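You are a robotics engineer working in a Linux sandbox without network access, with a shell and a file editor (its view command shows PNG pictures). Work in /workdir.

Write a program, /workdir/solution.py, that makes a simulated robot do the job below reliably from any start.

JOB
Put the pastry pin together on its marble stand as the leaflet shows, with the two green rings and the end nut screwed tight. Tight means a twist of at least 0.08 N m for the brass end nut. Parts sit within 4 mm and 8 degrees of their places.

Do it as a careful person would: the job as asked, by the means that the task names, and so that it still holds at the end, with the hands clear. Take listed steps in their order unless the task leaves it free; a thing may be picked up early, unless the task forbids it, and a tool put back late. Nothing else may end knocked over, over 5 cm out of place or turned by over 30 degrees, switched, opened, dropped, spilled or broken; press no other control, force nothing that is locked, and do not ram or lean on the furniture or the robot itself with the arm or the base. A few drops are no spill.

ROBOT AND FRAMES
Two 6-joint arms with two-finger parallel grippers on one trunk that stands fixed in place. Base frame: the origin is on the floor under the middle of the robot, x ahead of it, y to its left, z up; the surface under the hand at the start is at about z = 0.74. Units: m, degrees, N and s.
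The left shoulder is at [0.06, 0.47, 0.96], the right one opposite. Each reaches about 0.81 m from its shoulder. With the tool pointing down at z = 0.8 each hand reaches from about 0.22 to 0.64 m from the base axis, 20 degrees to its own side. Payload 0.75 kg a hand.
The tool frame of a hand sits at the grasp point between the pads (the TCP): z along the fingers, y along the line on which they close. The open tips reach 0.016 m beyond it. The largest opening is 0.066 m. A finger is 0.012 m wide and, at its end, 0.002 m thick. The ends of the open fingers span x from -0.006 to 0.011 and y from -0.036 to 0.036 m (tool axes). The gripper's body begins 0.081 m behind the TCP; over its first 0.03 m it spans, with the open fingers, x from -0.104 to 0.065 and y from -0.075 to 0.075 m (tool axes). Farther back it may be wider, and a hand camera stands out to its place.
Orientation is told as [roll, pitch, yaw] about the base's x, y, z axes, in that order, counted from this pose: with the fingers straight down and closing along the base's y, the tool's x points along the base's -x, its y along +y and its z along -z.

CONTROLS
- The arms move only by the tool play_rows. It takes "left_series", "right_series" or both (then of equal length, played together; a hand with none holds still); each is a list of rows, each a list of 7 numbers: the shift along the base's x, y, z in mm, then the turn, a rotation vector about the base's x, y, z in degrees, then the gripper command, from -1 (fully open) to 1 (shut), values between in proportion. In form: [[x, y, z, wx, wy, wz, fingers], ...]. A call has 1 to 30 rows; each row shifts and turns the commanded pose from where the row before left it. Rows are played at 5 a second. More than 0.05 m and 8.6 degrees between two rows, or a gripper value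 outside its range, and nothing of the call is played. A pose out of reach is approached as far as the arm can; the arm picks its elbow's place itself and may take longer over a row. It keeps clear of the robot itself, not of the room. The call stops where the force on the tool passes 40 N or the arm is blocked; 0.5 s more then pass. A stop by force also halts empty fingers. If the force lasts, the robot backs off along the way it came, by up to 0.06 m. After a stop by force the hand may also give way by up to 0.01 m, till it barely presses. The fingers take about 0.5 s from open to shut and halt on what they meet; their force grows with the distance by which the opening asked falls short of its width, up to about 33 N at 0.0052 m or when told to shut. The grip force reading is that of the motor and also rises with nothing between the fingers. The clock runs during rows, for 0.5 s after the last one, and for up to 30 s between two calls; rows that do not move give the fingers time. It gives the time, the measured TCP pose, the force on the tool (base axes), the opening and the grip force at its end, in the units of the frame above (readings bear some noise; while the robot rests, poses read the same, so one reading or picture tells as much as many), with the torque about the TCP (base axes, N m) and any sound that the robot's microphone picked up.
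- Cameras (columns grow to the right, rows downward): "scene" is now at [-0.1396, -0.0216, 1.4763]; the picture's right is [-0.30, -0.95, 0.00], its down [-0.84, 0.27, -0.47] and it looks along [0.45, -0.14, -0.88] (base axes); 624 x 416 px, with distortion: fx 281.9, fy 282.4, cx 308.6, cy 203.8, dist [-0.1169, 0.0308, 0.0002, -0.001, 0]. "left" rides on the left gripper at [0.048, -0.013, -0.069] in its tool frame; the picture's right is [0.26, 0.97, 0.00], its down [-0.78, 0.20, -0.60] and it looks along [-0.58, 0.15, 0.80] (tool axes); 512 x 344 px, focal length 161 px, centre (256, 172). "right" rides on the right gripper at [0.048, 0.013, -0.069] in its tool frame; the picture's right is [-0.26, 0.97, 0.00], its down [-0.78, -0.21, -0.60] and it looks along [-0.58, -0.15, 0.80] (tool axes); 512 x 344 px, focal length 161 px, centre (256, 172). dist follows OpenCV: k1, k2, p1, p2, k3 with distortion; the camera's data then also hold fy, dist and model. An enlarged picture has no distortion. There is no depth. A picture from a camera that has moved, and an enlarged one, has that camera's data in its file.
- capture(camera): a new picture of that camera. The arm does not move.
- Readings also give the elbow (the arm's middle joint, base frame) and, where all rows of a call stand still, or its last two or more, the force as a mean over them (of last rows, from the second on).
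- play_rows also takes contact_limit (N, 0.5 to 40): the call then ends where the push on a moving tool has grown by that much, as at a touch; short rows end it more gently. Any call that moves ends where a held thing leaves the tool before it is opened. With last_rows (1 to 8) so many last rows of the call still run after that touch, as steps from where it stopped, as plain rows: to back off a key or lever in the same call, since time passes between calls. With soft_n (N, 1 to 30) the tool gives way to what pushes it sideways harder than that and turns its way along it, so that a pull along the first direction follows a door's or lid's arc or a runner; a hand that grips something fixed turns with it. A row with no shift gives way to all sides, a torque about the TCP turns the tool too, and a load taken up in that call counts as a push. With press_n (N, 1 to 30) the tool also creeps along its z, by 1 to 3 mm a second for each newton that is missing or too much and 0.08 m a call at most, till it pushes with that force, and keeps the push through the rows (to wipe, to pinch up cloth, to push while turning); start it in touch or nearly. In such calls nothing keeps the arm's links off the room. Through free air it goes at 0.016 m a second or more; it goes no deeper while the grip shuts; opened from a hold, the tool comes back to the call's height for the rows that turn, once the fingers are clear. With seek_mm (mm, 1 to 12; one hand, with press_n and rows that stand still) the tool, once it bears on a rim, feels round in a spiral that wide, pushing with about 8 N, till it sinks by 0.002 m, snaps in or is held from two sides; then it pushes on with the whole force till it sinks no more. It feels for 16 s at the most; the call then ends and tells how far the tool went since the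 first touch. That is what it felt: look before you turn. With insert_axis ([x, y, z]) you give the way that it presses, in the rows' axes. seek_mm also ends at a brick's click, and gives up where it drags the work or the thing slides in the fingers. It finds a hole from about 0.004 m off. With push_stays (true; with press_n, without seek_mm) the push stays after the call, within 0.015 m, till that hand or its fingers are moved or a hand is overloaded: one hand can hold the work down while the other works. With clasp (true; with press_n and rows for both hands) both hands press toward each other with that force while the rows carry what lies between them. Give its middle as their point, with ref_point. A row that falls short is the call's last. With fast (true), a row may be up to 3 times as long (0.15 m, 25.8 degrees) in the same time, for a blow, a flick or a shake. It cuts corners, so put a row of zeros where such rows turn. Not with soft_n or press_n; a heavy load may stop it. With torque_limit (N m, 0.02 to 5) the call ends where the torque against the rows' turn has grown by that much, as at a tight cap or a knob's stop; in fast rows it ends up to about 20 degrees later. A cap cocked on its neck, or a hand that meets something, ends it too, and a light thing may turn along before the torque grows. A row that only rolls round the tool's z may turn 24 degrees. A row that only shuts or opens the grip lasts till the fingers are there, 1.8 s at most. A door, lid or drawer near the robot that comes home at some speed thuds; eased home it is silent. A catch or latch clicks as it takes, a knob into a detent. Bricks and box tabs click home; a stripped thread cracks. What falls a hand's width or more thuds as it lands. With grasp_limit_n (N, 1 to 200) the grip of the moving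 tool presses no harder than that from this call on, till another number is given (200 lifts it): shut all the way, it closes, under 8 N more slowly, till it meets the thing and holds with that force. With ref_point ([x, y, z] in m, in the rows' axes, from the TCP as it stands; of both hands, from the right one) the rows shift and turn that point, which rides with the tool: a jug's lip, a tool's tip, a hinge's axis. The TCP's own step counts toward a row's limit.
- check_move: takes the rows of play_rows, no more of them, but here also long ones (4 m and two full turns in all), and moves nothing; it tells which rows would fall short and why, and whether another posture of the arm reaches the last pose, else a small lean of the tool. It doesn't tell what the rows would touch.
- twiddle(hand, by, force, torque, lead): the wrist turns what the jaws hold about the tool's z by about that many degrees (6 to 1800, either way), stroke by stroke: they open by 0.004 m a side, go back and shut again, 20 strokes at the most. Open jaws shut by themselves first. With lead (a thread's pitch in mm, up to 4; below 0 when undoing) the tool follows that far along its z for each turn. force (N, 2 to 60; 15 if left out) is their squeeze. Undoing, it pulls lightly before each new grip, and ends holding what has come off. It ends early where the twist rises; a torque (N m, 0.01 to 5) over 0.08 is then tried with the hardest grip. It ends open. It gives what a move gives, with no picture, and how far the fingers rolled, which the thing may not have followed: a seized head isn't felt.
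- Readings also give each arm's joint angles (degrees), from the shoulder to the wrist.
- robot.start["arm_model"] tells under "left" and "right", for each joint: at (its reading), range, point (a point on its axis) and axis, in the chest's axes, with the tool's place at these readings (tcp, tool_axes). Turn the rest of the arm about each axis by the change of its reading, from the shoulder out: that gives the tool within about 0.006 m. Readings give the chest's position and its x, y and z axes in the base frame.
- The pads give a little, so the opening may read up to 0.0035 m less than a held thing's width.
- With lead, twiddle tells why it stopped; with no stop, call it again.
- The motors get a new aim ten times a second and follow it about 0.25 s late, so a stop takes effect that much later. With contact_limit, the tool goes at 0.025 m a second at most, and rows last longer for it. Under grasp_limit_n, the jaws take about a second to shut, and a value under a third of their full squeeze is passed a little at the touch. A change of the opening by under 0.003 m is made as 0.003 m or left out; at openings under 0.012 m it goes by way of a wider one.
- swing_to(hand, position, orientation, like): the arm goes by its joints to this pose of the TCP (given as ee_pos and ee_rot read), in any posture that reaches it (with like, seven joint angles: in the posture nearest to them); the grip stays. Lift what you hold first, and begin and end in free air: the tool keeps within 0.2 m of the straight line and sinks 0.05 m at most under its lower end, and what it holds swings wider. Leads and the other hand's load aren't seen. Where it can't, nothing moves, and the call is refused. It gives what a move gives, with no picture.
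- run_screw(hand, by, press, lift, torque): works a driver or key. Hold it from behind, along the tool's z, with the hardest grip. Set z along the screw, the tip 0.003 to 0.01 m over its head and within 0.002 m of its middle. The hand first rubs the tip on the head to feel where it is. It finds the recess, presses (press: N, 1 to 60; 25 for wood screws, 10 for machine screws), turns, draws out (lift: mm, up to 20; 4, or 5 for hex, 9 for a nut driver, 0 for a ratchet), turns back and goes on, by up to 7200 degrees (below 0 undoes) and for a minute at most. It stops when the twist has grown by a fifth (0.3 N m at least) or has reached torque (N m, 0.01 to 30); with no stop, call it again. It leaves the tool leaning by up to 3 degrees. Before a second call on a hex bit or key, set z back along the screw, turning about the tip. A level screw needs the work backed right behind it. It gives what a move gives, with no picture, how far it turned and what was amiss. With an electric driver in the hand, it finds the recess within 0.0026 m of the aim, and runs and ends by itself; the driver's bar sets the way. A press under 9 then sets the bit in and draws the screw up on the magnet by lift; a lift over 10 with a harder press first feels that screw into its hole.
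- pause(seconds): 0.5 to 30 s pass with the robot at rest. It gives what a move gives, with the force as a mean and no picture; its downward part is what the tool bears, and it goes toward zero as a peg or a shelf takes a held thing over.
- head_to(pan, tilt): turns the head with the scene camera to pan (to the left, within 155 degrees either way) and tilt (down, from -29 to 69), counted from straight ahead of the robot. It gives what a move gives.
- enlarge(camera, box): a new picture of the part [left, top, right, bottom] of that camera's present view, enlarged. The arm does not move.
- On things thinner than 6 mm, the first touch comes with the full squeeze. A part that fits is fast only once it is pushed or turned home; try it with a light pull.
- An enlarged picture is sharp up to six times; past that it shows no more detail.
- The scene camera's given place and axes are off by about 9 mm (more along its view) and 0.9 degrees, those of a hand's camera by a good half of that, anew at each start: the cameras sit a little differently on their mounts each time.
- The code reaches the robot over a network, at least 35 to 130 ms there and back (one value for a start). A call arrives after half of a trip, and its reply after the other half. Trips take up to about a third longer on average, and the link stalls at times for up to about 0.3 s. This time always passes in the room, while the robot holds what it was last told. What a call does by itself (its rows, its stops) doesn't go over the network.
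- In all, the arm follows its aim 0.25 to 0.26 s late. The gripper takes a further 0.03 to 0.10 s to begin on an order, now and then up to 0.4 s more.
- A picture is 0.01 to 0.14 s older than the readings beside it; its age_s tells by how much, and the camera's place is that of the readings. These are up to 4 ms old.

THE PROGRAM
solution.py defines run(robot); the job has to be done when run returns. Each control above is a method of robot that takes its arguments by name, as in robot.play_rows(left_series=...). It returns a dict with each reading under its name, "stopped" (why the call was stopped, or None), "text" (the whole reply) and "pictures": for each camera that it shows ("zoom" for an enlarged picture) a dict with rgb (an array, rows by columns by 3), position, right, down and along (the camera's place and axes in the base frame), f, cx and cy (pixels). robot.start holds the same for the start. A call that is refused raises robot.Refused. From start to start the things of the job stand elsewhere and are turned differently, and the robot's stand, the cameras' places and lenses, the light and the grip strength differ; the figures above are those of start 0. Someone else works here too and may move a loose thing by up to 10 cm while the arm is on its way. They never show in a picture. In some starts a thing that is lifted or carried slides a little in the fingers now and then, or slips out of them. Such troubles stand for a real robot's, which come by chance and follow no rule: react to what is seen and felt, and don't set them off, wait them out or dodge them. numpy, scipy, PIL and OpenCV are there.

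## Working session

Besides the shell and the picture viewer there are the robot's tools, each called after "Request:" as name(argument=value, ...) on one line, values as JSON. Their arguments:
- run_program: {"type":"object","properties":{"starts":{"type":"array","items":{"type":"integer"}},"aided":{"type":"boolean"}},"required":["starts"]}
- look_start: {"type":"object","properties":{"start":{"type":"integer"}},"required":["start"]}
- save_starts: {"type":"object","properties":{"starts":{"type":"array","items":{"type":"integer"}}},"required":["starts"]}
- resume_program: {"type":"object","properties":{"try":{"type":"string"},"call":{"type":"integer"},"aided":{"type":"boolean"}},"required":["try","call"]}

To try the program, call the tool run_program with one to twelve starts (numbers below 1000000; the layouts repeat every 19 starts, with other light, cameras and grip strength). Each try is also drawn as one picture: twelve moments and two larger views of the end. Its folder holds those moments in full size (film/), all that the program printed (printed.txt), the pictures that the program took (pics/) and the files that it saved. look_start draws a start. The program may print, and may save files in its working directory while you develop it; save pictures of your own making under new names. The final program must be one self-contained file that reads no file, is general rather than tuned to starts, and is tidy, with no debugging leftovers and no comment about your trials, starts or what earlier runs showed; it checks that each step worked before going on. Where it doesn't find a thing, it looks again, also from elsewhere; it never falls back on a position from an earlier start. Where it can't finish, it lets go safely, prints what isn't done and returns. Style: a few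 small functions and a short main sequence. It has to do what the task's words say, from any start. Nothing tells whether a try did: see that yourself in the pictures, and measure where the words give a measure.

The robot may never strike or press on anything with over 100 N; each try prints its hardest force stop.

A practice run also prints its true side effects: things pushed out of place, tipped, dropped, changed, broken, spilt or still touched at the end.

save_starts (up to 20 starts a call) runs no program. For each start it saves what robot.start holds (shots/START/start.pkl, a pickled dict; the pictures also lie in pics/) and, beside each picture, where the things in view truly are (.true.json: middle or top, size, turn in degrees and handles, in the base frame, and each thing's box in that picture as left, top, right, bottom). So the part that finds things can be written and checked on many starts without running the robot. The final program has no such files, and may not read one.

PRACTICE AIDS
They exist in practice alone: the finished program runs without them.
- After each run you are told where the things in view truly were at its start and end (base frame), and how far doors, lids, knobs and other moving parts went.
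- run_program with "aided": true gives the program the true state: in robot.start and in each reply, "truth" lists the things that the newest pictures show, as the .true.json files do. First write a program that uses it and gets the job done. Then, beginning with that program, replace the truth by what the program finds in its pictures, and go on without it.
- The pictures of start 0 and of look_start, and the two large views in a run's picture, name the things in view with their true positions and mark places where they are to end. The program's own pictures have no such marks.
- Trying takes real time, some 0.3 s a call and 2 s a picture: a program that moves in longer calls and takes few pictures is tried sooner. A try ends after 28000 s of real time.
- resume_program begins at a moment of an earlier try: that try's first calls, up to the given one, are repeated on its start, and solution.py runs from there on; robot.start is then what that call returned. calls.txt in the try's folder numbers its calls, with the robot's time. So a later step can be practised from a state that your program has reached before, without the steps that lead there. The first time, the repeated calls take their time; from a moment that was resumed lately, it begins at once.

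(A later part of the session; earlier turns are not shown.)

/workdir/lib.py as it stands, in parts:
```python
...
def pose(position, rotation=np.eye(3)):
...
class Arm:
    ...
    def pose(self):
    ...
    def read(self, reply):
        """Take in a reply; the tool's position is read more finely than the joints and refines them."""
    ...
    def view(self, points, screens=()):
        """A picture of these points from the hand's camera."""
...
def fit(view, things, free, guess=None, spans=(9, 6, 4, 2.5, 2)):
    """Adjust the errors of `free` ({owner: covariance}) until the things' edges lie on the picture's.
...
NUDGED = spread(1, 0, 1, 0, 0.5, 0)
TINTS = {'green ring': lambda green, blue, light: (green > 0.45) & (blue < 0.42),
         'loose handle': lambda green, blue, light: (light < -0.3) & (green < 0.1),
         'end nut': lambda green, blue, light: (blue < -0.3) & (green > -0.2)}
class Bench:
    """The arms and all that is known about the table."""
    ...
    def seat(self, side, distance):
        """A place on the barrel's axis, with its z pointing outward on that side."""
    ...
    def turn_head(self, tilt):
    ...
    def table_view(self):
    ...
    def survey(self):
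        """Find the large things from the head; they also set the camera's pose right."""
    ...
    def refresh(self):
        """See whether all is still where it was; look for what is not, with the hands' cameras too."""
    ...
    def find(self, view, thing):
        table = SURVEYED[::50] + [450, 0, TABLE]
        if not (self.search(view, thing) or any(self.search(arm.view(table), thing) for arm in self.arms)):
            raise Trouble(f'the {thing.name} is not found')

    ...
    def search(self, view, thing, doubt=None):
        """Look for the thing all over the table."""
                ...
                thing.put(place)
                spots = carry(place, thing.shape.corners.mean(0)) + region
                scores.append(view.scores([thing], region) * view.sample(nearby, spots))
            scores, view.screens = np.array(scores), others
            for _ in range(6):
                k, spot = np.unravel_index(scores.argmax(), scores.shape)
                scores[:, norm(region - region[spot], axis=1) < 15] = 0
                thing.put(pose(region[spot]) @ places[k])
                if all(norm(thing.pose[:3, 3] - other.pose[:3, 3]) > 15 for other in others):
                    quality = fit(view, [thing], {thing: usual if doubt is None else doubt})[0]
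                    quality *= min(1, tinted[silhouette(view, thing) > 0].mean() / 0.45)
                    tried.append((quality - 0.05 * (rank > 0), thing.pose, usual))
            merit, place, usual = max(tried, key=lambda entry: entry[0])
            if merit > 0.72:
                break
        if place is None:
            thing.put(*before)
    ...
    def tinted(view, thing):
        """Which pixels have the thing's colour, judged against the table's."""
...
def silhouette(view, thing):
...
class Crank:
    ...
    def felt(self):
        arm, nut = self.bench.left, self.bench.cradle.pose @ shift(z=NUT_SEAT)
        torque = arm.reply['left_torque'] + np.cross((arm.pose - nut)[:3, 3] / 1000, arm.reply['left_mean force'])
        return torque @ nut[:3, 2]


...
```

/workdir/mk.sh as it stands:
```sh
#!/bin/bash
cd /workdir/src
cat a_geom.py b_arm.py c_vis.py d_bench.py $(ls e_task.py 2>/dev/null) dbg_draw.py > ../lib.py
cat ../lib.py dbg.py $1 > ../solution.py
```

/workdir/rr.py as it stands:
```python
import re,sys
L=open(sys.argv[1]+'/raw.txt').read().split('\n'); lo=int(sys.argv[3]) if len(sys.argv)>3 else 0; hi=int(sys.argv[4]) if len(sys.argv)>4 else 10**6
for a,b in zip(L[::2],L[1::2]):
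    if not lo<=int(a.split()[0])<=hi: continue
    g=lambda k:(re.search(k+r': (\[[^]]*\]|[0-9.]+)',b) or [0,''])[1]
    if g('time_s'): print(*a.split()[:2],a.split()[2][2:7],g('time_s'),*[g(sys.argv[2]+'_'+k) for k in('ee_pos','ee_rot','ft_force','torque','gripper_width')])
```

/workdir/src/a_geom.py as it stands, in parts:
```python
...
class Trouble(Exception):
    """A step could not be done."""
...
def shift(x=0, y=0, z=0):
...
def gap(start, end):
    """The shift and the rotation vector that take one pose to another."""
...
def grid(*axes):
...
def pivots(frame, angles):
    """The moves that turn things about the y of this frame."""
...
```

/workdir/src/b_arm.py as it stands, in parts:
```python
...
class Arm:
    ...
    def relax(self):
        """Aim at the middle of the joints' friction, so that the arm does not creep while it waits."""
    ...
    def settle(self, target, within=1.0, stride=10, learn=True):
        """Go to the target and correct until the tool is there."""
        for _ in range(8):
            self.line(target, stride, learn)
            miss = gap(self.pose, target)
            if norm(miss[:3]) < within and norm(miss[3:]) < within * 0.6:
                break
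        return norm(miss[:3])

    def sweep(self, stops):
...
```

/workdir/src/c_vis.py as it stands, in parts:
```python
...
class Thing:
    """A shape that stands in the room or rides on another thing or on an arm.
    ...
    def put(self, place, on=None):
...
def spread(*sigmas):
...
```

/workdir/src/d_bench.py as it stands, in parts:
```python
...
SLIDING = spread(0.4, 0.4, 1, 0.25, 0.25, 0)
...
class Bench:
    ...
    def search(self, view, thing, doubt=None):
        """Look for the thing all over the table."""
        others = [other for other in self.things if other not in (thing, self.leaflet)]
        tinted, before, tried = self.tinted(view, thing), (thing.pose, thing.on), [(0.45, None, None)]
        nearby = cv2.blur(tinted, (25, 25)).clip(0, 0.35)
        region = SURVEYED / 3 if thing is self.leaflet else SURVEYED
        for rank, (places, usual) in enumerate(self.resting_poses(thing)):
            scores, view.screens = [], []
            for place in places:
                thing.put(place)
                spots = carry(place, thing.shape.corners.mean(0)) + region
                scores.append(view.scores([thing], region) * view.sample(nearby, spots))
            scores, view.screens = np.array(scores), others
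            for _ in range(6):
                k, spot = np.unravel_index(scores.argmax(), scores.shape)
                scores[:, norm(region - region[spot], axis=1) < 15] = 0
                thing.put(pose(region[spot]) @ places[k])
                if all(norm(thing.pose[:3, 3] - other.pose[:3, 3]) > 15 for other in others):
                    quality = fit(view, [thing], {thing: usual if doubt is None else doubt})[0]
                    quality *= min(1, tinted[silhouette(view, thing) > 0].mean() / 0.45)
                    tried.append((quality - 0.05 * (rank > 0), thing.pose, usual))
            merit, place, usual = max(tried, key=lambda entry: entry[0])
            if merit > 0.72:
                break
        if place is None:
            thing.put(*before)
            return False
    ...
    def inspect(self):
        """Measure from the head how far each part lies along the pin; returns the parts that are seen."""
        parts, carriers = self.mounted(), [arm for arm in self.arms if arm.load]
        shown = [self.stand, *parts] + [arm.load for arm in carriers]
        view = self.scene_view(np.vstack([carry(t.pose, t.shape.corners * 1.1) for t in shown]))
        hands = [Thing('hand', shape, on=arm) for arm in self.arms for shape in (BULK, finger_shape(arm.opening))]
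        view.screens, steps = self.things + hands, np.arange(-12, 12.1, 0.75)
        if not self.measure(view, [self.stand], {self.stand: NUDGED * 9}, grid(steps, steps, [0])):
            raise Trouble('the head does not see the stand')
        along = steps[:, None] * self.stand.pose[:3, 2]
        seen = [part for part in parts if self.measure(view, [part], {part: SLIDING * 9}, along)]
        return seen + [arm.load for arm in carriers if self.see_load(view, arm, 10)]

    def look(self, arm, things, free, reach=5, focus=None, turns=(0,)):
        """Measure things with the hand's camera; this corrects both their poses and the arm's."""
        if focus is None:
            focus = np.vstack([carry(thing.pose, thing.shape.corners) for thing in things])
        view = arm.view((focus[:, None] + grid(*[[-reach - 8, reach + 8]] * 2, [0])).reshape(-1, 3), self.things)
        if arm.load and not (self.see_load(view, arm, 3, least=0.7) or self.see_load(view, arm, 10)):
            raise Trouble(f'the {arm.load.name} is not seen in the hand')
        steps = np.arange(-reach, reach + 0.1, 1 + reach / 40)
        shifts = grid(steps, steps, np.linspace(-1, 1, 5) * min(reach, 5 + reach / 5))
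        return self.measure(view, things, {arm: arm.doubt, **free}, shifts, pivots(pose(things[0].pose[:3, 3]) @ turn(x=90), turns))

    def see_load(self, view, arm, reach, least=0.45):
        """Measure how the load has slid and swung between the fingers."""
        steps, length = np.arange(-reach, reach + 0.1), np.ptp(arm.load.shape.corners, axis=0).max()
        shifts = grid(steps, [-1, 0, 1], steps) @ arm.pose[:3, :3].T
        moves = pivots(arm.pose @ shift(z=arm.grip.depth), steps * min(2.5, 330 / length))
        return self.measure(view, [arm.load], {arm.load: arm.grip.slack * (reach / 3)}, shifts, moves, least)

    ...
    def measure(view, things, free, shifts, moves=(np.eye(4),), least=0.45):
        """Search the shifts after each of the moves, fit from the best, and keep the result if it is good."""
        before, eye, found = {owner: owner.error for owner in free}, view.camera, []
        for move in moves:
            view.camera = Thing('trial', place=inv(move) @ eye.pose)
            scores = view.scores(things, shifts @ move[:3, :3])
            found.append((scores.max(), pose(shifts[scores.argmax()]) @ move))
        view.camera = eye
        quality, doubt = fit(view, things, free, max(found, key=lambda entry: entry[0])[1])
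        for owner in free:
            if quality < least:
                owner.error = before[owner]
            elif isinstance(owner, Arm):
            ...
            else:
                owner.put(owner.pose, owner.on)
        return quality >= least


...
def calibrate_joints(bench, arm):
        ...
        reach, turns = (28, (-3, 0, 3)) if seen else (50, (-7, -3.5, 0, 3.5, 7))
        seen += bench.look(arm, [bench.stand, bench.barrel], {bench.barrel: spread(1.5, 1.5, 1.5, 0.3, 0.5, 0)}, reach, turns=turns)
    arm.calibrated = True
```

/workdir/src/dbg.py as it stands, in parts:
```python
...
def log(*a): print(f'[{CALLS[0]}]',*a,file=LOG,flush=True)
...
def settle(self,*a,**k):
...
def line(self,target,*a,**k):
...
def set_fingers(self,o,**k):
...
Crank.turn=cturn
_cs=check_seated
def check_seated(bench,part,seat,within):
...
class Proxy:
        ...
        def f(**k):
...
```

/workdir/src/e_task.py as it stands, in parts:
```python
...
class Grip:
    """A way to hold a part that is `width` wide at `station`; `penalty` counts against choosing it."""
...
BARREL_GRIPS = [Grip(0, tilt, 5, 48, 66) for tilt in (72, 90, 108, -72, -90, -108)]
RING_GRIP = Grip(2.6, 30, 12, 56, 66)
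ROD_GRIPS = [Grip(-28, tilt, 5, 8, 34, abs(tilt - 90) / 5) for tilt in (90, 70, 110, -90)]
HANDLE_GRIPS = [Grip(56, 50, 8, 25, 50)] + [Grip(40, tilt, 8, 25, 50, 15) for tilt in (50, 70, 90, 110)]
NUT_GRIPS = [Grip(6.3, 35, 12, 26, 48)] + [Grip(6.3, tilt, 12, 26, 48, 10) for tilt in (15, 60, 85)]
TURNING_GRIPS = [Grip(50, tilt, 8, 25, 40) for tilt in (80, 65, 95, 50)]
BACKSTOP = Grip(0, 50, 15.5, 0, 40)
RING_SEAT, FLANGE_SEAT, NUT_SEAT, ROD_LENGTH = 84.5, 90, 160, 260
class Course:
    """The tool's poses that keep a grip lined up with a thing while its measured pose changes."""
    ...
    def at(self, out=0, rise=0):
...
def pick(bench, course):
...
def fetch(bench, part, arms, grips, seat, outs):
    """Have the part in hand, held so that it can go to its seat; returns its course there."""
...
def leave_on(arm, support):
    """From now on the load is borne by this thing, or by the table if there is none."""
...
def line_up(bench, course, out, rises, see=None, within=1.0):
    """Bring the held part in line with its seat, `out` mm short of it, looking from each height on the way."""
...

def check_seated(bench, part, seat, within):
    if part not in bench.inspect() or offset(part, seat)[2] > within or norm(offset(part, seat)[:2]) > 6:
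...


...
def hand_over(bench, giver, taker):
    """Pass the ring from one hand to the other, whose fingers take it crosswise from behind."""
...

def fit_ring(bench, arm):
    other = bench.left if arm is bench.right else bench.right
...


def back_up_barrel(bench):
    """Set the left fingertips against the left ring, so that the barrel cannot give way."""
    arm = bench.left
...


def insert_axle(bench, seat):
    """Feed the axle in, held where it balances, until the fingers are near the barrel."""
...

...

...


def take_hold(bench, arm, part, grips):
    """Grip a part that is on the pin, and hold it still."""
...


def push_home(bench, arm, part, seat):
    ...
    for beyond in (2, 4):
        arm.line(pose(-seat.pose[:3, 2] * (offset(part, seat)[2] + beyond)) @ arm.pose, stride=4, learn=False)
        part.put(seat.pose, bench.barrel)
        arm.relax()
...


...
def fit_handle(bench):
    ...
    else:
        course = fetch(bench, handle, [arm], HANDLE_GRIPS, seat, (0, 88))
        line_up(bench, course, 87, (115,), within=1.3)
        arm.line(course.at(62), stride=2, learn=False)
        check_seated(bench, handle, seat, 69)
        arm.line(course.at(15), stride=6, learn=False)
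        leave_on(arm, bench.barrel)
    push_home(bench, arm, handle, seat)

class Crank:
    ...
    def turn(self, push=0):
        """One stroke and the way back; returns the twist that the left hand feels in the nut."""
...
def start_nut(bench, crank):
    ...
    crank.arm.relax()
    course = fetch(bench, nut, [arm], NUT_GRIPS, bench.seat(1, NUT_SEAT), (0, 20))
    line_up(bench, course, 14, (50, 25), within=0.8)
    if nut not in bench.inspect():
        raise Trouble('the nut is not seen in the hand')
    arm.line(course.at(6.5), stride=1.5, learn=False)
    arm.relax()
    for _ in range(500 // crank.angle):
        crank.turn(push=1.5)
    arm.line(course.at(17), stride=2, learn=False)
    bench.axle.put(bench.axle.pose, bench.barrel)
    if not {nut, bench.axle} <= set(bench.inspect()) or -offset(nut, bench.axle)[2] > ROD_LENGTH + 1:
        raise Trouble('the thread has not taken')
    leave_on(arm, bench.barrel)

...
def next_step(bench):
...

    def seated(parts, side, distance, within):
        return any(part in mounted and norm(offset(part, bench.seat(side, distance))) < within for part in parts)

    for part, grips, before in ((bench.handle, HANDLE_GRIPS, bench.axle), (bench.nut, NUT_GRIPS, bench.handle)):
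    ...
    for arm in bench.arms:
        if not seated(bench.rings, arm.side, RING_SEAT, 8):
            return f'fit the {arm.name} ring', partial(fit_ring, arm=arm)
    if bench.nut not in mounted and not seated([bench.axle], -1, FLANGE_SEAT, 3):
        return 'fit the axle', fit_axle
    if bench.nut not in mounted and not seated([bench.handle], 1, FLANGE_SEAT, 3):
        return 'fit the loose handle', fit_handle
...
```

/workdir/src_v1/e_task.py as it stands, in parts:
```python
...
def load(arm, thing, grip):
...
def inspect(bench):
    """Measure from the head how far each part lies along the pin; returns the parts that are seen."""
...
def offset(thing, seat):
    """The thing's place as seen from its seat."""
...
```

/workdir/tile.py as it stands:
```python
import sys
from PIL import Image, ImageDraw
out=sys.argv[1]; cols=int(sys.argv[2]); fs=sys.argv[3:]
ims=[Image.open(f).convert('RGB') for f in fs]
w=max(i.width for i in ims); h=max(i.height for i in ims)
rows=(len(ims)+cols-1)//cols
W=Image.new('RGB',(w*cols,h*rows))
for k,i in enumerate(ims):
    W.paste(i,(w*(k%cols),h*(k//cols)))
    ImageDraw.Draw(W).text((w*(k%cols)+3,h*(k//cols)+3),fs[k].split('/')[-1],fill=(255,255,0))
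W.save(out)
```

```bash
cd /workdir && python3 tile.py v/b.png 2 runs/032_start2/pics/011_zoom.png runs/032_start2/pics/052_zoom.png
```

```text
(no output)
```

View /workdir/v/b.png

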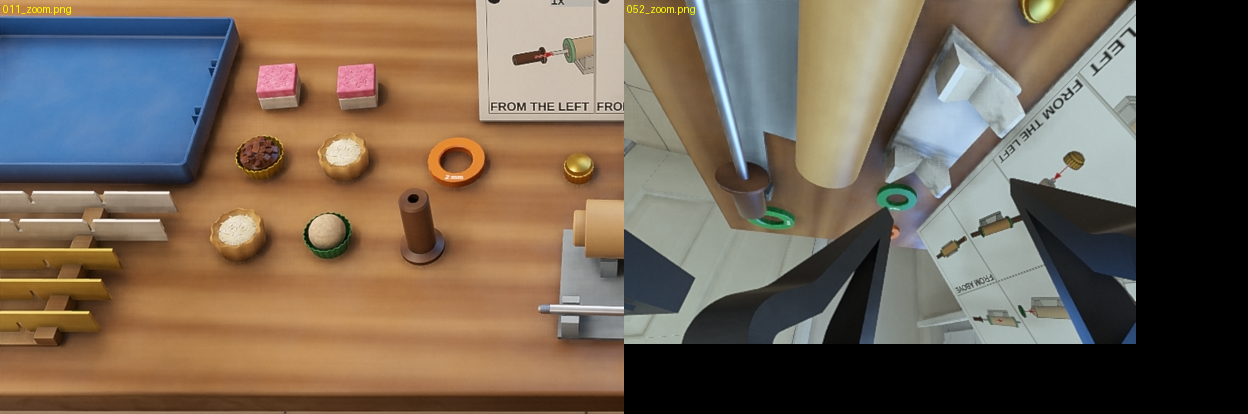

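```bash
cd /workdir && head -16 runs/032_start2/calls.txt | cut -c1-150; tail -3 runs/032_start2/calls.txt | cut -c1-150; grep -E '^[0-9]+ ' runs/032_start2/raw.txt | head -14 | cut -c1-100; ls runs/032_start2/pics | tail -3
cat > t4.py <<'E'
from lib import *
import json,pickle,sys
from PIL import Image
def pic(f):
    j=json.load(open(f+'.json')); j['rgb']=np.array(Image.open(f+'.png').convert('RGB')); return j
p=pic('runs/032_start2/pics/012_zoom'); print({k:v for k,v in p.items() if k!='rgb'})
E
python3 t4.py; python3 tile.py v/b.png 2 runs/032_start2/pics/010_zoom.png runs/032_start2/f003.jpg
```

```text
1 1.2 s head_to
2 1.4 s capture
3 3.7 s swing_to
4 4.9 s play_rows
5 5.0 s capture
6 6.4 s swing_to
7 7.6 s play_rows
8 7.7 s capture
9 8.0 s enlarge
10 8.1 s enlarge
11 20.3 s enlarge
12 20.4 s enlarge
13 26.3 s enlarge
14 30.5 s enlarge
15 37.7 s play_rows
16 38.8 s play_rows
351 705.2 s play_rows
352 706.7 s play_rows
353 711.8 s play_rows
1 head_to {'pan': 0, 'tilt': 46} 
2 capture {'camera': 'scene'} 
3 swing_to {'hand': 'left', 'position': [0.31740250268406073, 0.4701, 1.020944807327083], 'orientati
4 play_rows {'left_series': (3, [[0, 0, 0, 0, 0, 0, -1.0], [0, 0, 0, 0, 0, 0, -1.0]])} 
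5 capture {'camera': 'left'} 
6 swing_to {'hand': 'right', 'position': [0.31740250268406073, -0.4699, 1.020944807327083], 'orienta
7 play_rows {'right_series': (3, [[0, 0, 0, 0, 0, 0, -1.0], [0, 0, 0, 0, 0, 0, -1.0]])} 
8 capture {'camera': 'right'} 
9 enlarge {'camera': 'scene', 'box': [300, 184, 477, 301]} 
10 enlarge {'camera': 'scene', 'box': [140, 184, 316, 301]} 
11 enlarge {'camera': 'scene', 'box': [300, 183, 476, 301]} 
12 enlarge {'camera': 'scene', 'box': [139, 183, 315, 300]} 
13 enlarge {'camera': 'left', 'box': [0, 0, 293, 197]} 
14 enlarge {'camera': 'right', 'box': [214, 0, 512, 199]} 
369_zoom.png
373_zoom.json
373_zoom.png
{'position': [-0.1176, 0.0, 1.4985], 'right': [0.0002, -1.0, 0.0], 'down': [-0.7189, -0.0001, -0.6951], 'along': [0.6951, 0.0001, -0.7189], 'f': 1031.7, 'cx': 31.7, 'cy': 72.3, 'age_s': 0.02}
```

View /workdir/v/b.png

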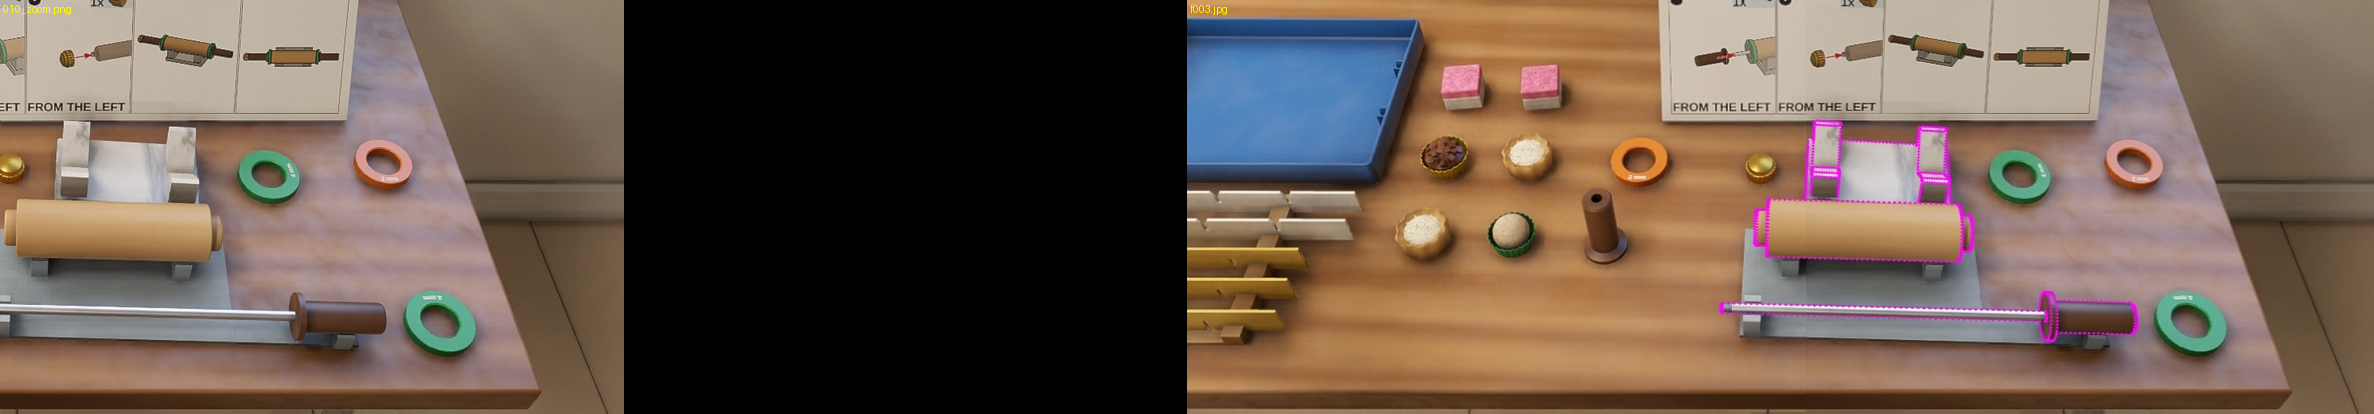

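```bash
cd /workdir && python3 - <<'E'
p='src/d_bench.py'; s=open(p).read()
s=s.replace("(green > 0.45) & (blue < 0.42)","(green > 0.45) & (green - blue > 0.3)")
s=s.replace('''        if not (self.search(view, thing) or any(self.search(arm.view(table), thing) for arm in self.arms)):''','''        if not (self.search(view, thing) or any(self.search(arm.view(table), thing) for arm in self.arms if arm.calibrated)):''')
s=s.replace("other.pose[:3, 3]) > 15 for other in others","other.pose[:3, 3]) > 25 for other in others")
open(p,'w').write(s)
p='src/e_task.py'; s=open(p).read()
s=s.replace("arm.reply['left_mean force']","arm.reply['left_ft_force']")
open(p,'w').write(s)
E
./mk.sh x_0.py
cat > t3.py <<'E'
from lib import *
import lib,pickle,glob,time,json,sys
from PIL import Image
def pic(f):
    j=json.load(open(f+'.json')); j['rgb']=np.array(Image.open(f+'.png').convert('RGB')); return j
sets=[(f[5:16],*[pickle.load(open(f,'rb'))[0][k] for k in(0,3,2)]) for f in sorted(glob.glob('runs/013*/survey.pkl'))]
sets+=[(d[5:],*[pic(d+'/pics/'+n) for n in('002_scene','010_zoom','011_zoom')]) for d in sorted(glob.glob('runs/0[3-9]*')) if glob.glob(d+'/pics/002_scene.png')]
start=pickle.load(open('shots/0/start.pkl','rb'))
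for name,*pics in sets[int(sys.argv[1]):int(sys.argv[2])]:
    class R:
        k=0
        def head_to(s,**k): pass
        def capture(s,camera): return {'pictures':{'scene':pics[0]}}
        def enlarge(s,**k): s.k+=1; return {'pictures':{'zoom':pics[1+s.k%2]}}
    R.start=start; b=Bench(R()); t0=time.time(); b.turn_head(46)
    try: b.survey(); b.refresh()
    except Trouble as e: print(e)
    v=b.table_view(); v.screens=b.things; out=[]
    red, green, blue = np.log(cv2.GaussianBlur(v.rgb, (0, 0), 1) + 6.0).transpose(2, 0, 1)
    for t in b.things:
        q=fit(v,[t],{t:t.doubt})[0]; out.append(f'{t.name[-5:]} {q:.2f}'+(f'/{b.tinted(v,t)[silhouette(v,t)>0].mean():.2f}' if t.name in TINTS else ''))
    print(name,round(time.time()-t0),*out)
E
python3 t3.py 0 4 & python3 t3.py 4 9; wait
```

```text
013_start12 14 stand 0.87 arrel 0.84 axle 0.88 aflet 0.79 andle 0.82/0.91 d nut 0.88/0.55  ring 0.88/0.71  ring 0.85/0.76
013_start13 14 stand 0.83 arrel 0.89 axle 0.88 aflet 0.76 andle 0.82/0.76 d nut 0.85/0.72  ring 0.88/0.74  ring 0.84/0.57
013_start17 14 stand 0.88 arrel 0.86 axle 0.88 aflet 0.84 andle 0.82/0.80 d nut 0.84/0.53  ring 0.87/0.76  ring 0.85/0.77
013_start2/ 14 stand 0.89 arrel 0.84 axle 0.86 aflet 0.87 andle 0.83/0.79 d nut 0.88/0.67  ring 0.85/0.75  ring 0.81/0.75
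013_start3/ 19 stand 0.83 arrel 0.81 axle 0.87 aflet 0.88 andle 0.80/0.70 d nut 0.87/0.59  ring 0.82/0.75  ring 0.53/0.75
013_start6/ 14 stand 0.84 arrel 0.87 axle 0.86 aflet 0.85 andle 0.80/0.79 d nut 0.90/0.56  ring 0.86/0.75  ring 0.83/0.68
013_start8/ 14 stand 0.80 arrel 0.86 axle 0.86 aflet 0.90 andle 0.80/0.88 d nut 0.86/0.65  ring 0.83/0.75  ring 0.85/0.73
the green ring is not found
032_start2 19 stand 0.87 arrel 0.83 axle 0.88 aflet 0.90 andle 0.82/0.79 d nut 0.91/0.64  ring 0.84/0.75
```

```bash
cd /workdir && cat > t4.py <<'E'
import sys; sys.argv=['',0,0]
exec(open('t3.py').read())
_f=lib.fit
def f(view,things,free,*a,**k):
    p=things[0].pose[:3,3].round(); r=_f(view,things,free,*a,**k)
    if things[0].name=='green ring': print(p,things[0].pose[:3,3].round(),things[0].pose[2,2].round(2),round(r[0],2))
    return r
lib.fit=f
for name,*pics in (sets[4],sets[7]):
    class R:
        k=0
        def head_to(s,**k): pass
        def capture(s,camera): return {'pictures':{'scene':pics[0]}}
        def enlarge(s,**k): s.k+=1; return {'pictures':{'zoom':pics[1+s.k%2]}}
    R.start=start; b=Bench(R()); b.turn_head(46); print(name)
    try: b.survey(); b.refresh()
    except Trouble as e: print(e)
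E
python3 t4.py
```

```text
013_start3/
[ 504. -186.  744.] [ 500. -188.  744.] 1.0 0.82
[ 408. -327.  744.] [ 411. -326.  745.] 1.0 0.49
[ 489. -186.  744.] [ 488. -186.  744.] 1.0 0.3
[ 420. -336.  744.] [ 422. -333.  744.] 1.0 0.39
[450. 258. 744.] [452. 258. 745.] 1.0 0.3
[ 423. -321.  744.] [ 424. -320.  744.] 1.0 0.3
[ 408. -327.  744.] [ 411. -326.  745.] 1.0 0.49
[ 420. -336.  744.] [ 422. -333.  744.] 1.0 0.39
[450. 258. 744.] [452. 258. 745.] 1.0 0.3
[ 423. -321.  744.] [ 424. -320.  744.] 1.0 0.3
[ 405. -321.  752.] [ 406. -323.  753.] 0.95 0.45
[ 417. -330.  752.] [ 418. -331.  754.] 0.77 0.37
[ 471. -174.  752.] [ 472. -172.  752.] 0.77 0.48
[ 393. -312.  752.] [ 392. -312.  752.] 0.77 0.32
032_start2
[ 477. -225.  744.] [ 473. -221.  744.] 1.0 0.84
[ 465. -216.  744.] [ 467. -219.  745.] 1.0 0.48
[ 315. -336.  744.] [ 318. -338.  745.] 1.0 0.34
[ 330. -342.  744.] [ 328. -342.  744.] 1.0 0.37
[396. 222. 744.] [396. 222. 745.] 1.0 0.2
[ 327. -327.  744.] [ 328. -326.  745.] 1.0 0.25
[ 315. -336.  744.] [ 318. -338.  745.] 1.0 0.34
[ 330. -342.  744.] [ 328. -342.  744.] 1.0 0.37
[396. 222. 744.] [396. 222. 745.] 1.0 0.2
[ 327. -327.  744.] [ 328. -326.  745.] 1.0 0.25
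[ 312. -330.  752.] [ 315. -331.  753.] 0.96 0.38
[ 327. -339.  752.] [ 326. -340.  752.] 0.77 0.29
[390. 222. 752.] [391. 220. 752.] 0.93 0.31
the green ring is not found
```

```bash
cd /workdir && python3 - <<'E'
p='src/d_bench.py'; s=open(p).read()
s=s.replace("nearby = cv2.blur(tinted, (25, 25)).clip(0, 0.35)","nearby, steps = cv2.dilate(cv2.blur(tinted, (15, 15)), np.ones((31, 31))).clip(0, 0.35), np.arange(-6, 6.1, 1.5)")
s=s.replace("quality = fit(view, [thing], {thing: usual if doubt is None else doubt})[0]","quality = self.measure(view, [thing], {thing: usual if doubt is None else doubt}, grid(steps, steps, [0]))")
s=s.replace('''fit from the best, and keep the result if it is good."""''','''and fit from the best.

        Returns the fit's quality; a poor fit is undone and gives 0.
        """''')
s=s.replace("        return quality >= least","        return quality * (quality >= least)")
s=s.replace("        seen += bench.look(arm, [bench.stand, bench.barrel], {bench.barrel: spread(1.5, 1.5, 1.5, 0.3, 0.5, 0)}, reach, turns=turns)","        seen += bench.look(arm, [bench.stand, bench.barrel], {bench.barrel: spread(1.5, 1.5, 1.5, 0.3, 0.5, 0)}, reach, turns=turns) > 0")
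s=s.replace('''        if arm.load and not (self.see_load(view, arm, 3, least=0.7) or self.see_load(view, arm, 10)):''','''        if arm.load and not (self.see_load(view, arm, 3, least=0.6) or self.see_load(view, arm, 10)):''')
s=s.replace('''        return seen + [arm.load for arm in carriers if self.see_load(view, arm, 10)]''','''        return seen + [arm.load for arm in carriers if self.see_load(view, arm, 10, swings=arm.load is self.axle)]''')
s=s.replace('''    def see_load(self, view, arm, reach, least=0.45):''','''    def see_load(self, view, arm, reach, least=0.45, swings=True):''')
s=s.replace('''        moves = pivots(arm.pose @ shift(z=arm.grip.depth), steps * min(2.5, 330 / length))
        return self.measure(view, [arm.load], {arm.load: arm.grip.slack * (reach / 3)}, shifts, moves, least)''','''        moves = pivots(arm.pose @ shift(z=arm.grip.depth), steps * min(2.5, 330 / length) if swings else [0])
        doubt = arm.grip.slack * reach / 3 if swings else SLIDING * 4
        return self.measure(view, [arm.load], {arm.load: doubt}, shifts, moves, least)''')
open(p,'w').write(s)
E
./mk.sh x_0.py; python3 t3.py 0 4 & python3 t3.py 4 9; wait
```

```text
013_start12 17 stand 0.87 arrel 0.84 axle 0.87 aflet 0.79 andle 0.82/0.91 d nut 0.88/0.55  ring 0.88/0.71  ring 0.85/0.76
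013_start13 15 stand 0.83 arrel 0.89 axle 0.88 aflet 0.61 andle 0.82/0.76 d nut 0.85/0.73  ring 0.88/0.74  ring 0.84/0.57
013_start17 14 stand 0.88 arrel 0.86 axle 0.88 aflet 0.84 andle 0.82/0.80 d nut 0.84/0.54  ring 0.86/0.76  ring 0.85/0.77
013_start2/ 14 stand 0.89 arrel 0.84 axle 0.86 aflet 0.87 andle 0.82/0.79 d nut 0.88/0.67  ring 0.85/0.75  ring 0.81/0.75
013_start3/ 17 stand 0.83 arrel 0.82 axle 0.87 aflet 0.87 andle 0.80/0.70 d nut 0.87/0.59  ring 0.83/0.74  ring 0.82/0.75
013_start6/ 14 stand 0.84 arrel 0.87 axle 0.86 aflet 0.85 andle 0.80/0.79 d nut 0.90/0.55  ring 0.86/0.75  ring 0.84/0.68
013_start8/ 14 stand 0.80 arrel 0.86 axle 0.86 aflet 0.90 andle 0.80/0.88 d nut 0.86/0.65  ring 0.83/0.75  ring 0.85/0.73
032_start2 14 stand 0.87 arrel 0.82 axle 0.89 aflet 0.90 andle 0.82/0.79 d nut 0.91/0.65  ring 0.84/0.75  ring 0.83/0.75
```

```bash
cd /workdir && python3 rr.py runs/032_start2 right 128 140; python3 rr.py runs/032_start2 left 160 168;  sed -n '/^133 /,+1p' runs/032_start2/raw.txt | tail -1 | tr '|' '\n' | tail -8
```

```text
128 play_rows right 276.7 [0.3141, -0.3575, 0.7749] [1.5, 29.9, -38.1] [-0.2, 0.8, 2.8] [-0.01, 0.09, 0.01] 0.066
130 play_rows right 278.6 [0.317, -0.3583, 0.7552] [1.9, 29.3, -38.0] [-6.3, -1.3, 5.9] [0.04, -0.07, -0.07] 0.0658
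131 play_rows right 279.8 [0.3171, -0.3587, 0.7552] [2.2, 29.5, -38.0] [6.3, -0.4, 6.1] [-0.22, 0.23, 0.09] 0.0658
132 play_rows right 281.0 [0.3171, -0.3587, 0.7552] [2.2, 29.5, -38.0] [3.6, -1.9, 5.4] [-0.11, 0.08, 0.13] 0.0656
133 play_rows right 282.3 [0.317, -0.3587, 0.7552] [2.2, 29.5, -38.0] [4.0, -1.0, 5.5] [-0.09, 0.06, 0.11] 0.0656
134 play_rows right 283.5 [0.317, -0.3591, 0.7548] [2.1, 29.5, -38.0] [3.7, -2.1, 7.7] [0.33, -0.26, -0.09] 0.066
135 play_rows right 284.7 [0.3169, -0.359, 0.7548] [2.0, 29.5, -38.1] [5.6, -2.2, 5.1] [0.26, -0.27, -0.1] 0.066
136 play_rows right 285.9 [0.3169, -0.359, 0.7549] [2.0, 29.5, -38.1] [3.1, -1.3, 4.9] [0.1, -0.31, -0.29] 0.066
137 play_rows right 287.2 [0.3169, -0.359, 0.7549] [2.0, 29.5, -38.0] [2.8, -1.2, 4.1] [0.11, -0.26, -0.23] 0.066
138 play_rows right 288.6 [0.3157, -0.3585, 0.755] [1.8, 29.6, -37.7] [0.6, -1.2, 6.1] [0.07, -0.25, -0.24] 0.0548
139 play_rows right 290.9 [0.3148, -0.3579, 0.7955] [1.8, 29.8, -37.3] [-0.6, -0.4, -4.5] [0.01, -0.14, 0.01] 0.0548
140 play_rows right 298.6 [0.3662, -0.0359, 0.8795] [28.8, -53.8, 64.2] [-3.1, -3.8, 3.0] [-0.01, 0.09, 0.1] 0.0548
161 play_rows left_ 340.6 [0.4587, 0.0051, 0.7909] [9.6, -57.2, -106.1] [-6.6, 4.9, 2.2] [-0.11, 0.01, -0.05] 0.0548
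162 play_rows left_ 341.8 [0.4572, 0.0065, 0.7886] [8.3, -57.0, -105.0] [7.7, -6.3, -5.1] [0.06, 0.09, -0.08] 0.0548
163 play_rows left_ 343.1 [0.4594, 0.0063, 0.7895] [9.3, -56.8, -105.6] [-1.2, 0.7, -4.7] [-0.08, 0.03, 0.0] 0.0548
164 play_rows left_ 344.3 [0.4598, 0.0062, 0.79] [9.5, -56.8, -105.7] [0.8, -1.0, -5.4] [-0.08, 0.05, -0.02] 0.0548
165 play_rows left_ 345.6 [0.4591, 0.006, 0.791] [9.3, -57.0, -105.8] [1.0, -2.1, -5.8] [0.01, -0.02, 0.13] 0.0548
166 play_rows left_ 347.6 [0.459, -0.0087, 0.7917] [9.7, -56.9, -106.1] [-10.3, 9.3, 3.4] [-0.06, 0.0, -0.05] 0.0548
168 play_rows left_ 349.2 [0.459, -0.009, 0.7918] [10.0, -56.8, -106.6] [3.8, -3.7, -2.6] [0.11, 0.01, 0.01] 0.0548
 right_gripper_width: 0.0656 
 right_grasp_force: 0.0 
 right_joint angles: [7.7, 28.5, 0.0, 124.3, 29.2, 51.1, 22.9] 
 right_elbow: [0.254, -0.444, 1.195] 
 right joints allow a turn about the tool's z of: [150.0, -190.0] 
 chest position: [-0.0, 0.0001, 0.96] 
 chest axes: [[1.0, 0.0, 0.0], [0.0, 1.0, 0.0], [0.0, 0.0, 1.0]] 
 head pan, tilt: [0.0, 50.0]
```

```bash
cd /workdir && python3 - <<'E'
p='src/b_arm.py'; s=open(p).read()
s=s.replace('''        """Go to the target and correct until the tool is there."""
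        for _ in range(8):
            self.line(target, stride, learn)
            miss = gap(self.pose, target)
            if norm(miss[:3]) < within and norm(miss[3:]) < within * 0.6:
                break
        return norm(miss[:3])
''','''        """Go to the target and correct until the tool is there, or rests on something."""
        stuck = 0
        for _ in range(8):
            before = self.pose
            self.line(target, stride, learn and not stuck)
            miss = gap(self.pose, target)
            stuck += norm(gap(before, self.pose)[:3]) < 0.45
            if stuck > 1 or norm(miss[:3]) < within and norm(miss[3:]) < within * 0.6:
                return
''')
open(p,'w').write(s)
p='src/e_task.py'; s=open(p).read()
s=s.replace("RING_GRIP = Grip(2.6, 30","RING_GRIP = Grip(3, 30").replace("BACKSTOP = Grip(0, 50, 15.5, 0, 40)","BACKSTOP = Grip(-4, 50, 15.5, 0, 37)")
a=s.index("def fit_ring("); b=s.index("def insert_axle(")
s=s[:a]+'''def ring_on(bench, arm):
    return any(ring.on is bench.barrel and norm(offset(ring, bench.seat(arm.side, RING_SEAT))) < 8 for ring in bench.rings)


def back_up_barrel(bench, arm):
    """Set the fingertips against the barrel's shoulder or ring, so that it cannot give way."""
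    course = Course(bench, arm, bench.seat(arm.side, RING_SEAT + (4.5 if ring_on(bench, arm) else -4.5)), BACKSTOP, (0, 20))
    arm.set_fingers(BACKSTOP.opening)
    line_up(bench, course, 14, (45,), within=2)
    arm.settle(course.at(), within=1.3, stride=4)
    arm.relax()


def fit_ring(bench, arm):
    other = bench.left if arm is bench.right else bench.right
    if not arm.load and not other.load:
        courses = [Course(bench, hand, ring, RING_GRIP) for hand in bench.arms for ring in bench.rings if not ring.on]
        pick(bench, min(courses, key=lambda course: course.cost + 15 * (course.arm is other)))
    if other.load:
        hand_over(bench, other, arm)
    back_up_barrel(bench, other)
    course = Course(bench, arm, bench.seat(arm.side, RING_SEAT), RING_GRIP, (0, 20))
    line_up(bench, course, 14, (45, 0))
    arm.line(course.at(-2), stride=3, learn=False)
    check_seated(bench, arm.load, course.goal, 3.5)
    leave_on(arm, bench.barrel)


'''+s[b:]
s=s.replace("    back_up_barrel(bench)\n","    back_up_barrel(bench, bench.left)\n")
s=s.replace('''def check_seated(''','''def advance(arm, part, seat, out, stride=3):
    """Move the hand straight along the pin until the part that it grips should be `out` mm from its seat."""
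    arm.line(pose(seat.pose[:3, 2] * (out - offset(part, seat)[2])) @ arm.pose, stride, learn=False)


def check_seated(''')
s=s.replace("        arm.line(pose(-seat.pose[:3, 2] * (offset(part, seat)[2] + beyond)) @ arm.pose, stride=4, learn=False)\n","        advance(arm, part, seat, -beyond, stride=4)\n")
s=s.replace('''def take_hold(''','''def rod_tip(bench):
    return Thing('rod', place=shift(z=-ROD_LENGTH) @ turn(y=180), on=bench.axle)


def take_hold(''')
s=s.replace('''        course = fetch(bench, handle, [arm], HANDLE_GRIPS, seat, (0, 88))
        line_up(bench, course, 87, (115,), within=1.3)
        arm.line(course.at(62), stride=2, learn=False)
        check_seated(bench, handle, seat, 69)
        arm.line(course.at(15), stride=6, learn=False)
''','''        course = fetch(bench, handle, [arm], HANDLE_GRIPS, rod_tip(bench), (8, -80))
        line_up(bench, course, 7, (115,), within=1.3)
        arm.line(course.at(-18), stride=2, learn=False)
        check_seated(bench, handle, course.goal, -11)
        advance(arm, handle, seat, 15, stride=6)
''')
s=s.replace('''    course = fetch(bench, nut, [arm], NUT_GRIPS, bench.seat(1, NUT_SEAT), (0, 20))
    line_up(bench, course, 14, (50, 25), within=0.8)
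''','''    course = fetch(bench, nut, [arm], NUT_GRIPS, rod_tip(bench), (10, -10))
    line_up(bench, course, 4, (50, 25), within=0.8)
''')
s=s.replace("    arm.line(course.at(6.5), stride=1.5, learn=False)\n","    advance(arm, nut, course.goal, -3.5, stride=1.5)\n")
s=s.replace('''    arm.line(course.at(17), stride=2, learn=False)
    bench.axle.put(bench.axle.pose, bench.barrel)
    if not {nut, bench.axle} <= set(bench.inspect()) or -offset(nut, bench.axle)[2] > ROD_LENGTH + 1:
        raise Trouble('the thread has not taken')
''','''    advance(arm, nut, course.goal, 7, stride=2)
    if not {nut, bench.axle} <= set(bench.inspect()) or offset(nut, course.goal)[2] > 1:
        raise Trouble('the thread has not taken')
''')
s=s.replace('''    def seated(parts, side, distance, within):
        return any(part in mounted and norm(offset(part, bench.seat(side, distance))) < within for part in parts)
''','''    def home(part, side):
        return bench.nut in mounted or part in mounted and norm(offset(part, bench.seat(side, FLANGE_SEAT))) < 3.5
''')
s=s.replace("        if not seated(bench.rings, arm.side, RING_SEAT, 8):","        if not ring_on(bench, arm):")
s=s.replace("    if bench.nut not in mounted and not seated([bench.axle], -1, FLANGE_SEAT, 3):","    if not home(bench.axle, -1):")
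s=s.replace("    if bench.nut not in mounted and not seated([bench.handle], 1, FLANGE_SEAT, 3):","    if not home(bench.handle, 1):")
open(p,'w').write(s)
p='src/dbg.py'; s=open(p).read()
s=s.replace("_cs=check_seated","""_adv=advance
def advance(arm,part,seat,out,**k):
    a=offset(part,seat); p=arm.pose; _adv(arm,part,seat,out,**k); log('ADVANCE',part.name,a.round(1),out,'moved',gap(p,arm.pose)[:3].round(1))
_cs=check_seated""")
open(p,'w').write(s)
E
./mk.sh x_0.py; python3 -c "import lib"
```

```text
(no output)
```

Request:
run_program(starts=[6,8,13], aided=true)

```text
start 6: the program ran to its end; ended at 947 s after 480 calls; force stops 0; side effects: none; picture: runs/033_start6/film.png
truly, at the start (base frame, m): marble pin stand middle [0.525, -0.062, 0.762], turned -88.0 degrees; pin barrel middle [0.418, -0.014, 0.781], turned -174.0 degrees; green gauge ring middle [0.531, -0.194, 0.744], turned 112.0 degrees; green gauge ring middle [0.39, -0.302, 0.744], turned 111.0 degrees; handled axle middle [0.355, -0.071, 0.766], turned 92.0 degrees; loose pin handle middle [0.529, 0.069, 0.775], turned -8.0 degrees; brass end nut middle [0.446, 0.137, 0.749], turned -76.0 degrees; notched rest middle [0.393, -0.067, 0.754], turned -84.0 degrees; tamarind ball middle [0.44, 0.267, 0.755], turned -97.0 degrees; orange gauge ring middle [0.525, -0.295, 0.744], turned -90.0 degrees; orange gauge ring middle [0.525, 0.165, 0.744], turned -90.0 degrees; coconut tart middle [0.525, 0.267, 0.751], turned -90.0 degrees; coconut tart middle [0.44, 0.343, 0.751], turned -97.0 degrees; coconut drop middle [0.525, 0.343, 0.754], turned -90.0 degrees; pastry pin leaflet middle [0.71, -0.07, 0.873], turned -96.0 degrees; pink coconut square middle [0.61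, 0.267, 0.754], turned -83.0 degrees
truly, at the end (base frame, m): marble pin stand middle [0.516, -0.058, 0.762], turned -78.0 degrees; pin barrel middle [0.513, -0.044, 0.79], turned 178.0 degrees; green gauge ring middle [0.533, -0.14, 0.777], turned 13.0 degrees; green gauge ring middle [0.494, 0.038, 0.789], turned -167.0 degrees; handled axle middle [0.514, -0.052, 0.789], turned -167.0 degrees; loose pin handle middle [0.371, 0.203, 0.775], turned -9.0 degrees; brass end nut middle [0.371, 0.385, 0.749], turned -27.0 degrees; short divider middle [0.352, 0.527, 0.759], turned -90.0 degrees; short divider middle [0.381, 0.525, 0.759], turned -90.0 degrees; short divider middle [0.41, 0.525, 0.759], turned -90.0 degrees; long divider middle [0.439, 0.525, 0.759], turned -90.0 degrees; divider rack middle [0.41, 0.525, 0.747], turned -90.0 degrees; long divider middle [0.468, 0.525, 0.759], turned -90.0 degrees; coconut tart middle [0.44, 0.343, 0.751], turned -97.0 degrees; tamarind ball middle [0.44, 0.267, 0.755], turned -97.0 degrees; coconut drop middle [0.525, 0.343, 0.754], turned -90.0 degrees
While trying to fit the right ring: the green ring is not where it was.
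While trying to fit the right ring: the green ring is not where it was.
While trying to fit the right ring: the green ring is not where it was.
While trying to fit the right ring: the green ring is not where it was.
While trying to fit the right ring: the green ring is not where it was.
While trying to fit the right ring: the green ring is not where it was.
While trying to fit the right ring: the green ring is not found.
While trying to fit the right ring: the green ring is not found.
While trying to fit the right ring: the green ring is not found.
Not done: fit the right ring, and the steps after it.

start 8: the program ran to its end; ended at 934 s after 496 calls; force stops 0; side effects: none; picture: runs/033_start8/film.png
truly, at the start (base frame, m): marble pin stand middle [0.458, -0.037, 0.762], turned -75.0 degrees; pin barrel middle [0.363, 0.006, 0.781], turned 178.0 degrees; green gauge ring middle [0.448, 0.096, 0.744], turned 131.0 degrees; green gauge ring middle [0.377, -0.261, 0.744], turned -125.0 degrees; handled axle middle [0.293, -0.04, 0.766], turned 83.0 degrees; loose pin handle middle [0.369, 0.222, 0.775], turned 52.0 degrees; brass end nut middle [0.295, 0.281, 0.749], turned -131.0 degrees; notched rest middle [0.331, -0.042, 0.754], turned -93.0 degrees; orange gauge ring middle [0.475, -0.245, 0.744], turned -90.0 degrees; pastry pin leaflet middle [0.648, -0.034, 0.873], turned -83.0 degrees; tamarind ball middle [0.39, 0.317, 0.755], turned -97.0 degrees; orange gauge ring middle [0.475, 0.215, 0.744], turned -90.0 degrees; coconut tart middle [0.475, 0.317, 0.751], turned -90.0 degrees; coconut tart middle [0.39, 0.393, 0.751], turned -97.0 degrees; coconut drop middle [0.475, 0.393, 0.754], turned -90.0 degrees; pink coconut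 square middle [0.56, 0.317, 0.754], turned -83.0 degrees
truly, at the end (base frame, m): marble pin stand middle [0.46, -0.034, 0.762], turned -75.0 degrees; pin barrel middle [0.461, -0.037, 0.79], turned 15.0 degrees; green gauge ring middle [0.436, 0.056, 0.777], turned 16.0 degrees; green gauge ring middle [0.487, -0.13, 0.777], turned 14.0 degrees; handled axle middle [0.463, -0.043, 0.789], turned -165.0 degrees; loose pin handle middle [0.317, 0.4, 0.775], turned 172.0 degrees; brass end nut middle [0.295, 0.281, 0.749], turned -131.0 degrees; short divider middle [0.331, 0.575, 0.759], turned -90.0 degrees; short divider middle [0.302, 0.575, 0.759], turned -90.0 degrees; short divider middle [0.36, 0.575, 0.759], turned -90.0 degrees; coconut tart middle [0.39, 0.393, 0.751], turned -97.0 degrees; long divider middle [0.389, 0.575, 0.759], turned -90.0 degrees; divider rack middle [0.36, 0.575, 0.747], turned -90.0 degrees; long divider middle [0.418, 0.575, 0.759], turned -90.0 degrees; tamarind ball middle [0.39, 0.317, 0.755], turned -97.0 degrees; coconut drop middle [0.475, 0.393, 0.754], turned -90.0 degrees
While trying to fit the axle: the axle does not go home.
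While trying to fit the axle: the axle does not go home.
While trying to fit the axle: the right hand does not see the stand.
While trying to fit the axle: the green ring is not found.
While trying to fit the left ring: the green ring is not where it was.
While trying to fit the left ring: the green ring is not found.
While trying to fit the left ring: the green ring is not where it was.
While trying to fit the left ring: the green ring is not where it was.
While trying to fit the left ring: the green ring is not where it was.
Not done: fit the left ring, and the steps after it.

start 13: the program ran to its end; ended at 490 s after 243 calls; force stops 0; side effects: pin ring1 on the floor; picture: runs/033_start13/film.png
truly, at the start (base frame, m): marble pin stand middle [0.568, -0.005, 0.762], turned 99.0 degrees; pin barrel middle [0.466, 0.035, 0.781], turned -179.0 degrees; green gauge ring middle [0.542, 0.11, 0.744], turned 89.0 degrees; green gauge ring middle [0.486, -0.217, 0.744], turned -167.0 degrees; handled axle middle [0.399, -0.017, 0.766], turned 87.0 degrees; loose pin handle middle [0.452, 0.235, 0.775], turned -152.0 degrees; brass end nut middle [0.362, 0.23, 0.749], turned 49.0 degrees; notched rest middle [0.437, -0.016, 0.754], turned -89.0 degrees; tamarind ball middle [0.49, 0.367, 0.755], turned -97.0 degrees; orange gauge ring middle [0.575, 0.265, 0.744], turned -90.0 degrees; coconut tart middle [0.575, 0.367, 0.751], turned -90.0 degrees; coconut tart middle [0.49, 0.443, 0.751], turned -97.0 degrees; orange gauge ring middle [0.575, -0.195, 0.744], turned -90.0 degrees; coconut drop middle [0.575, 0.443, 0.754], turned -90.0 degrees; pink coconut square middle [0.66, 0.367, 0.754], turned -83.0 degrees; pastry pin leaflet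 middle [0.747, -0.033, 0.873], turned -94.0 degrees
truly, at the end (base frame, m): marble pin stand middle [0.569, -0.005, 0.762], turned 99.0 degrees; pin barrel middle [0.57, -0.014, 0.79], turned 9.0 degrees; green gauge ring middle [0.556, 0.07, 0.789], turned 9.0 degrees; green gauge ring middle [0.326, -0.452, 0.004], turned 19.0 degrees; handled axle middle [0.4, -0.016, 0.766], turned 102.0 degrees; loose pin handle middle [0.418, 0.314, 0.756], turned -71.0 degrees; brass end nut middle [0.362, 0.23, 0.749], turned 49.0 degrees; short divider middle [0.402, 0.625, 0.759], turned -90.0 degrees; coconut tart middle [0.49, 0.443, 0.751], turned -97.0 degrees; short divider middle [0.431, 0.625, 0.759], turned -90.0 degrees; tamarind ball middle [0.49, 0.367, 0.755], turned -97.0 degrees; short divider middle [0.46, 0.625, 0.759], turned -90.0 degrees; divider rack middle [0.46, 0.625, 0.747], turned -90.0 degrees; long divider middle [0.489, 0.625, 0.759], turned -90.0 degrees; long divider middle [0.518, 0.625, 0.759], turned -90.0 degrees; coconut drop middle [0.575, 0.443, 0.754], turned -90.0 degrees
While trying to move the loose handle aside: the left arm was stopped: stopped in row 6 (left hand): the held thing left the tool; the commanded pose is now the measured one.
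While trying to fit the right ring: the right hand does not see the stand.
While trying to centre the barrel: the right arm cannot reach its goal.
While trying to centre the barrel: the green ring is not found.
While trying to centre the barrel: the green ring is not found.
While trying to centre the barrel: the green ring is not found.
While trying to centre the barrel: the green ring is not found.
While trying to centre the barrel: the green ring is not found.
While trying to centre the barrel: the green ring is not found.
Not done: centre the barrel, and the steps after it.
```

```bash
cd /workdir; ls runs | tail -3
```

```text
033_start13
033_start6
033_start8
```

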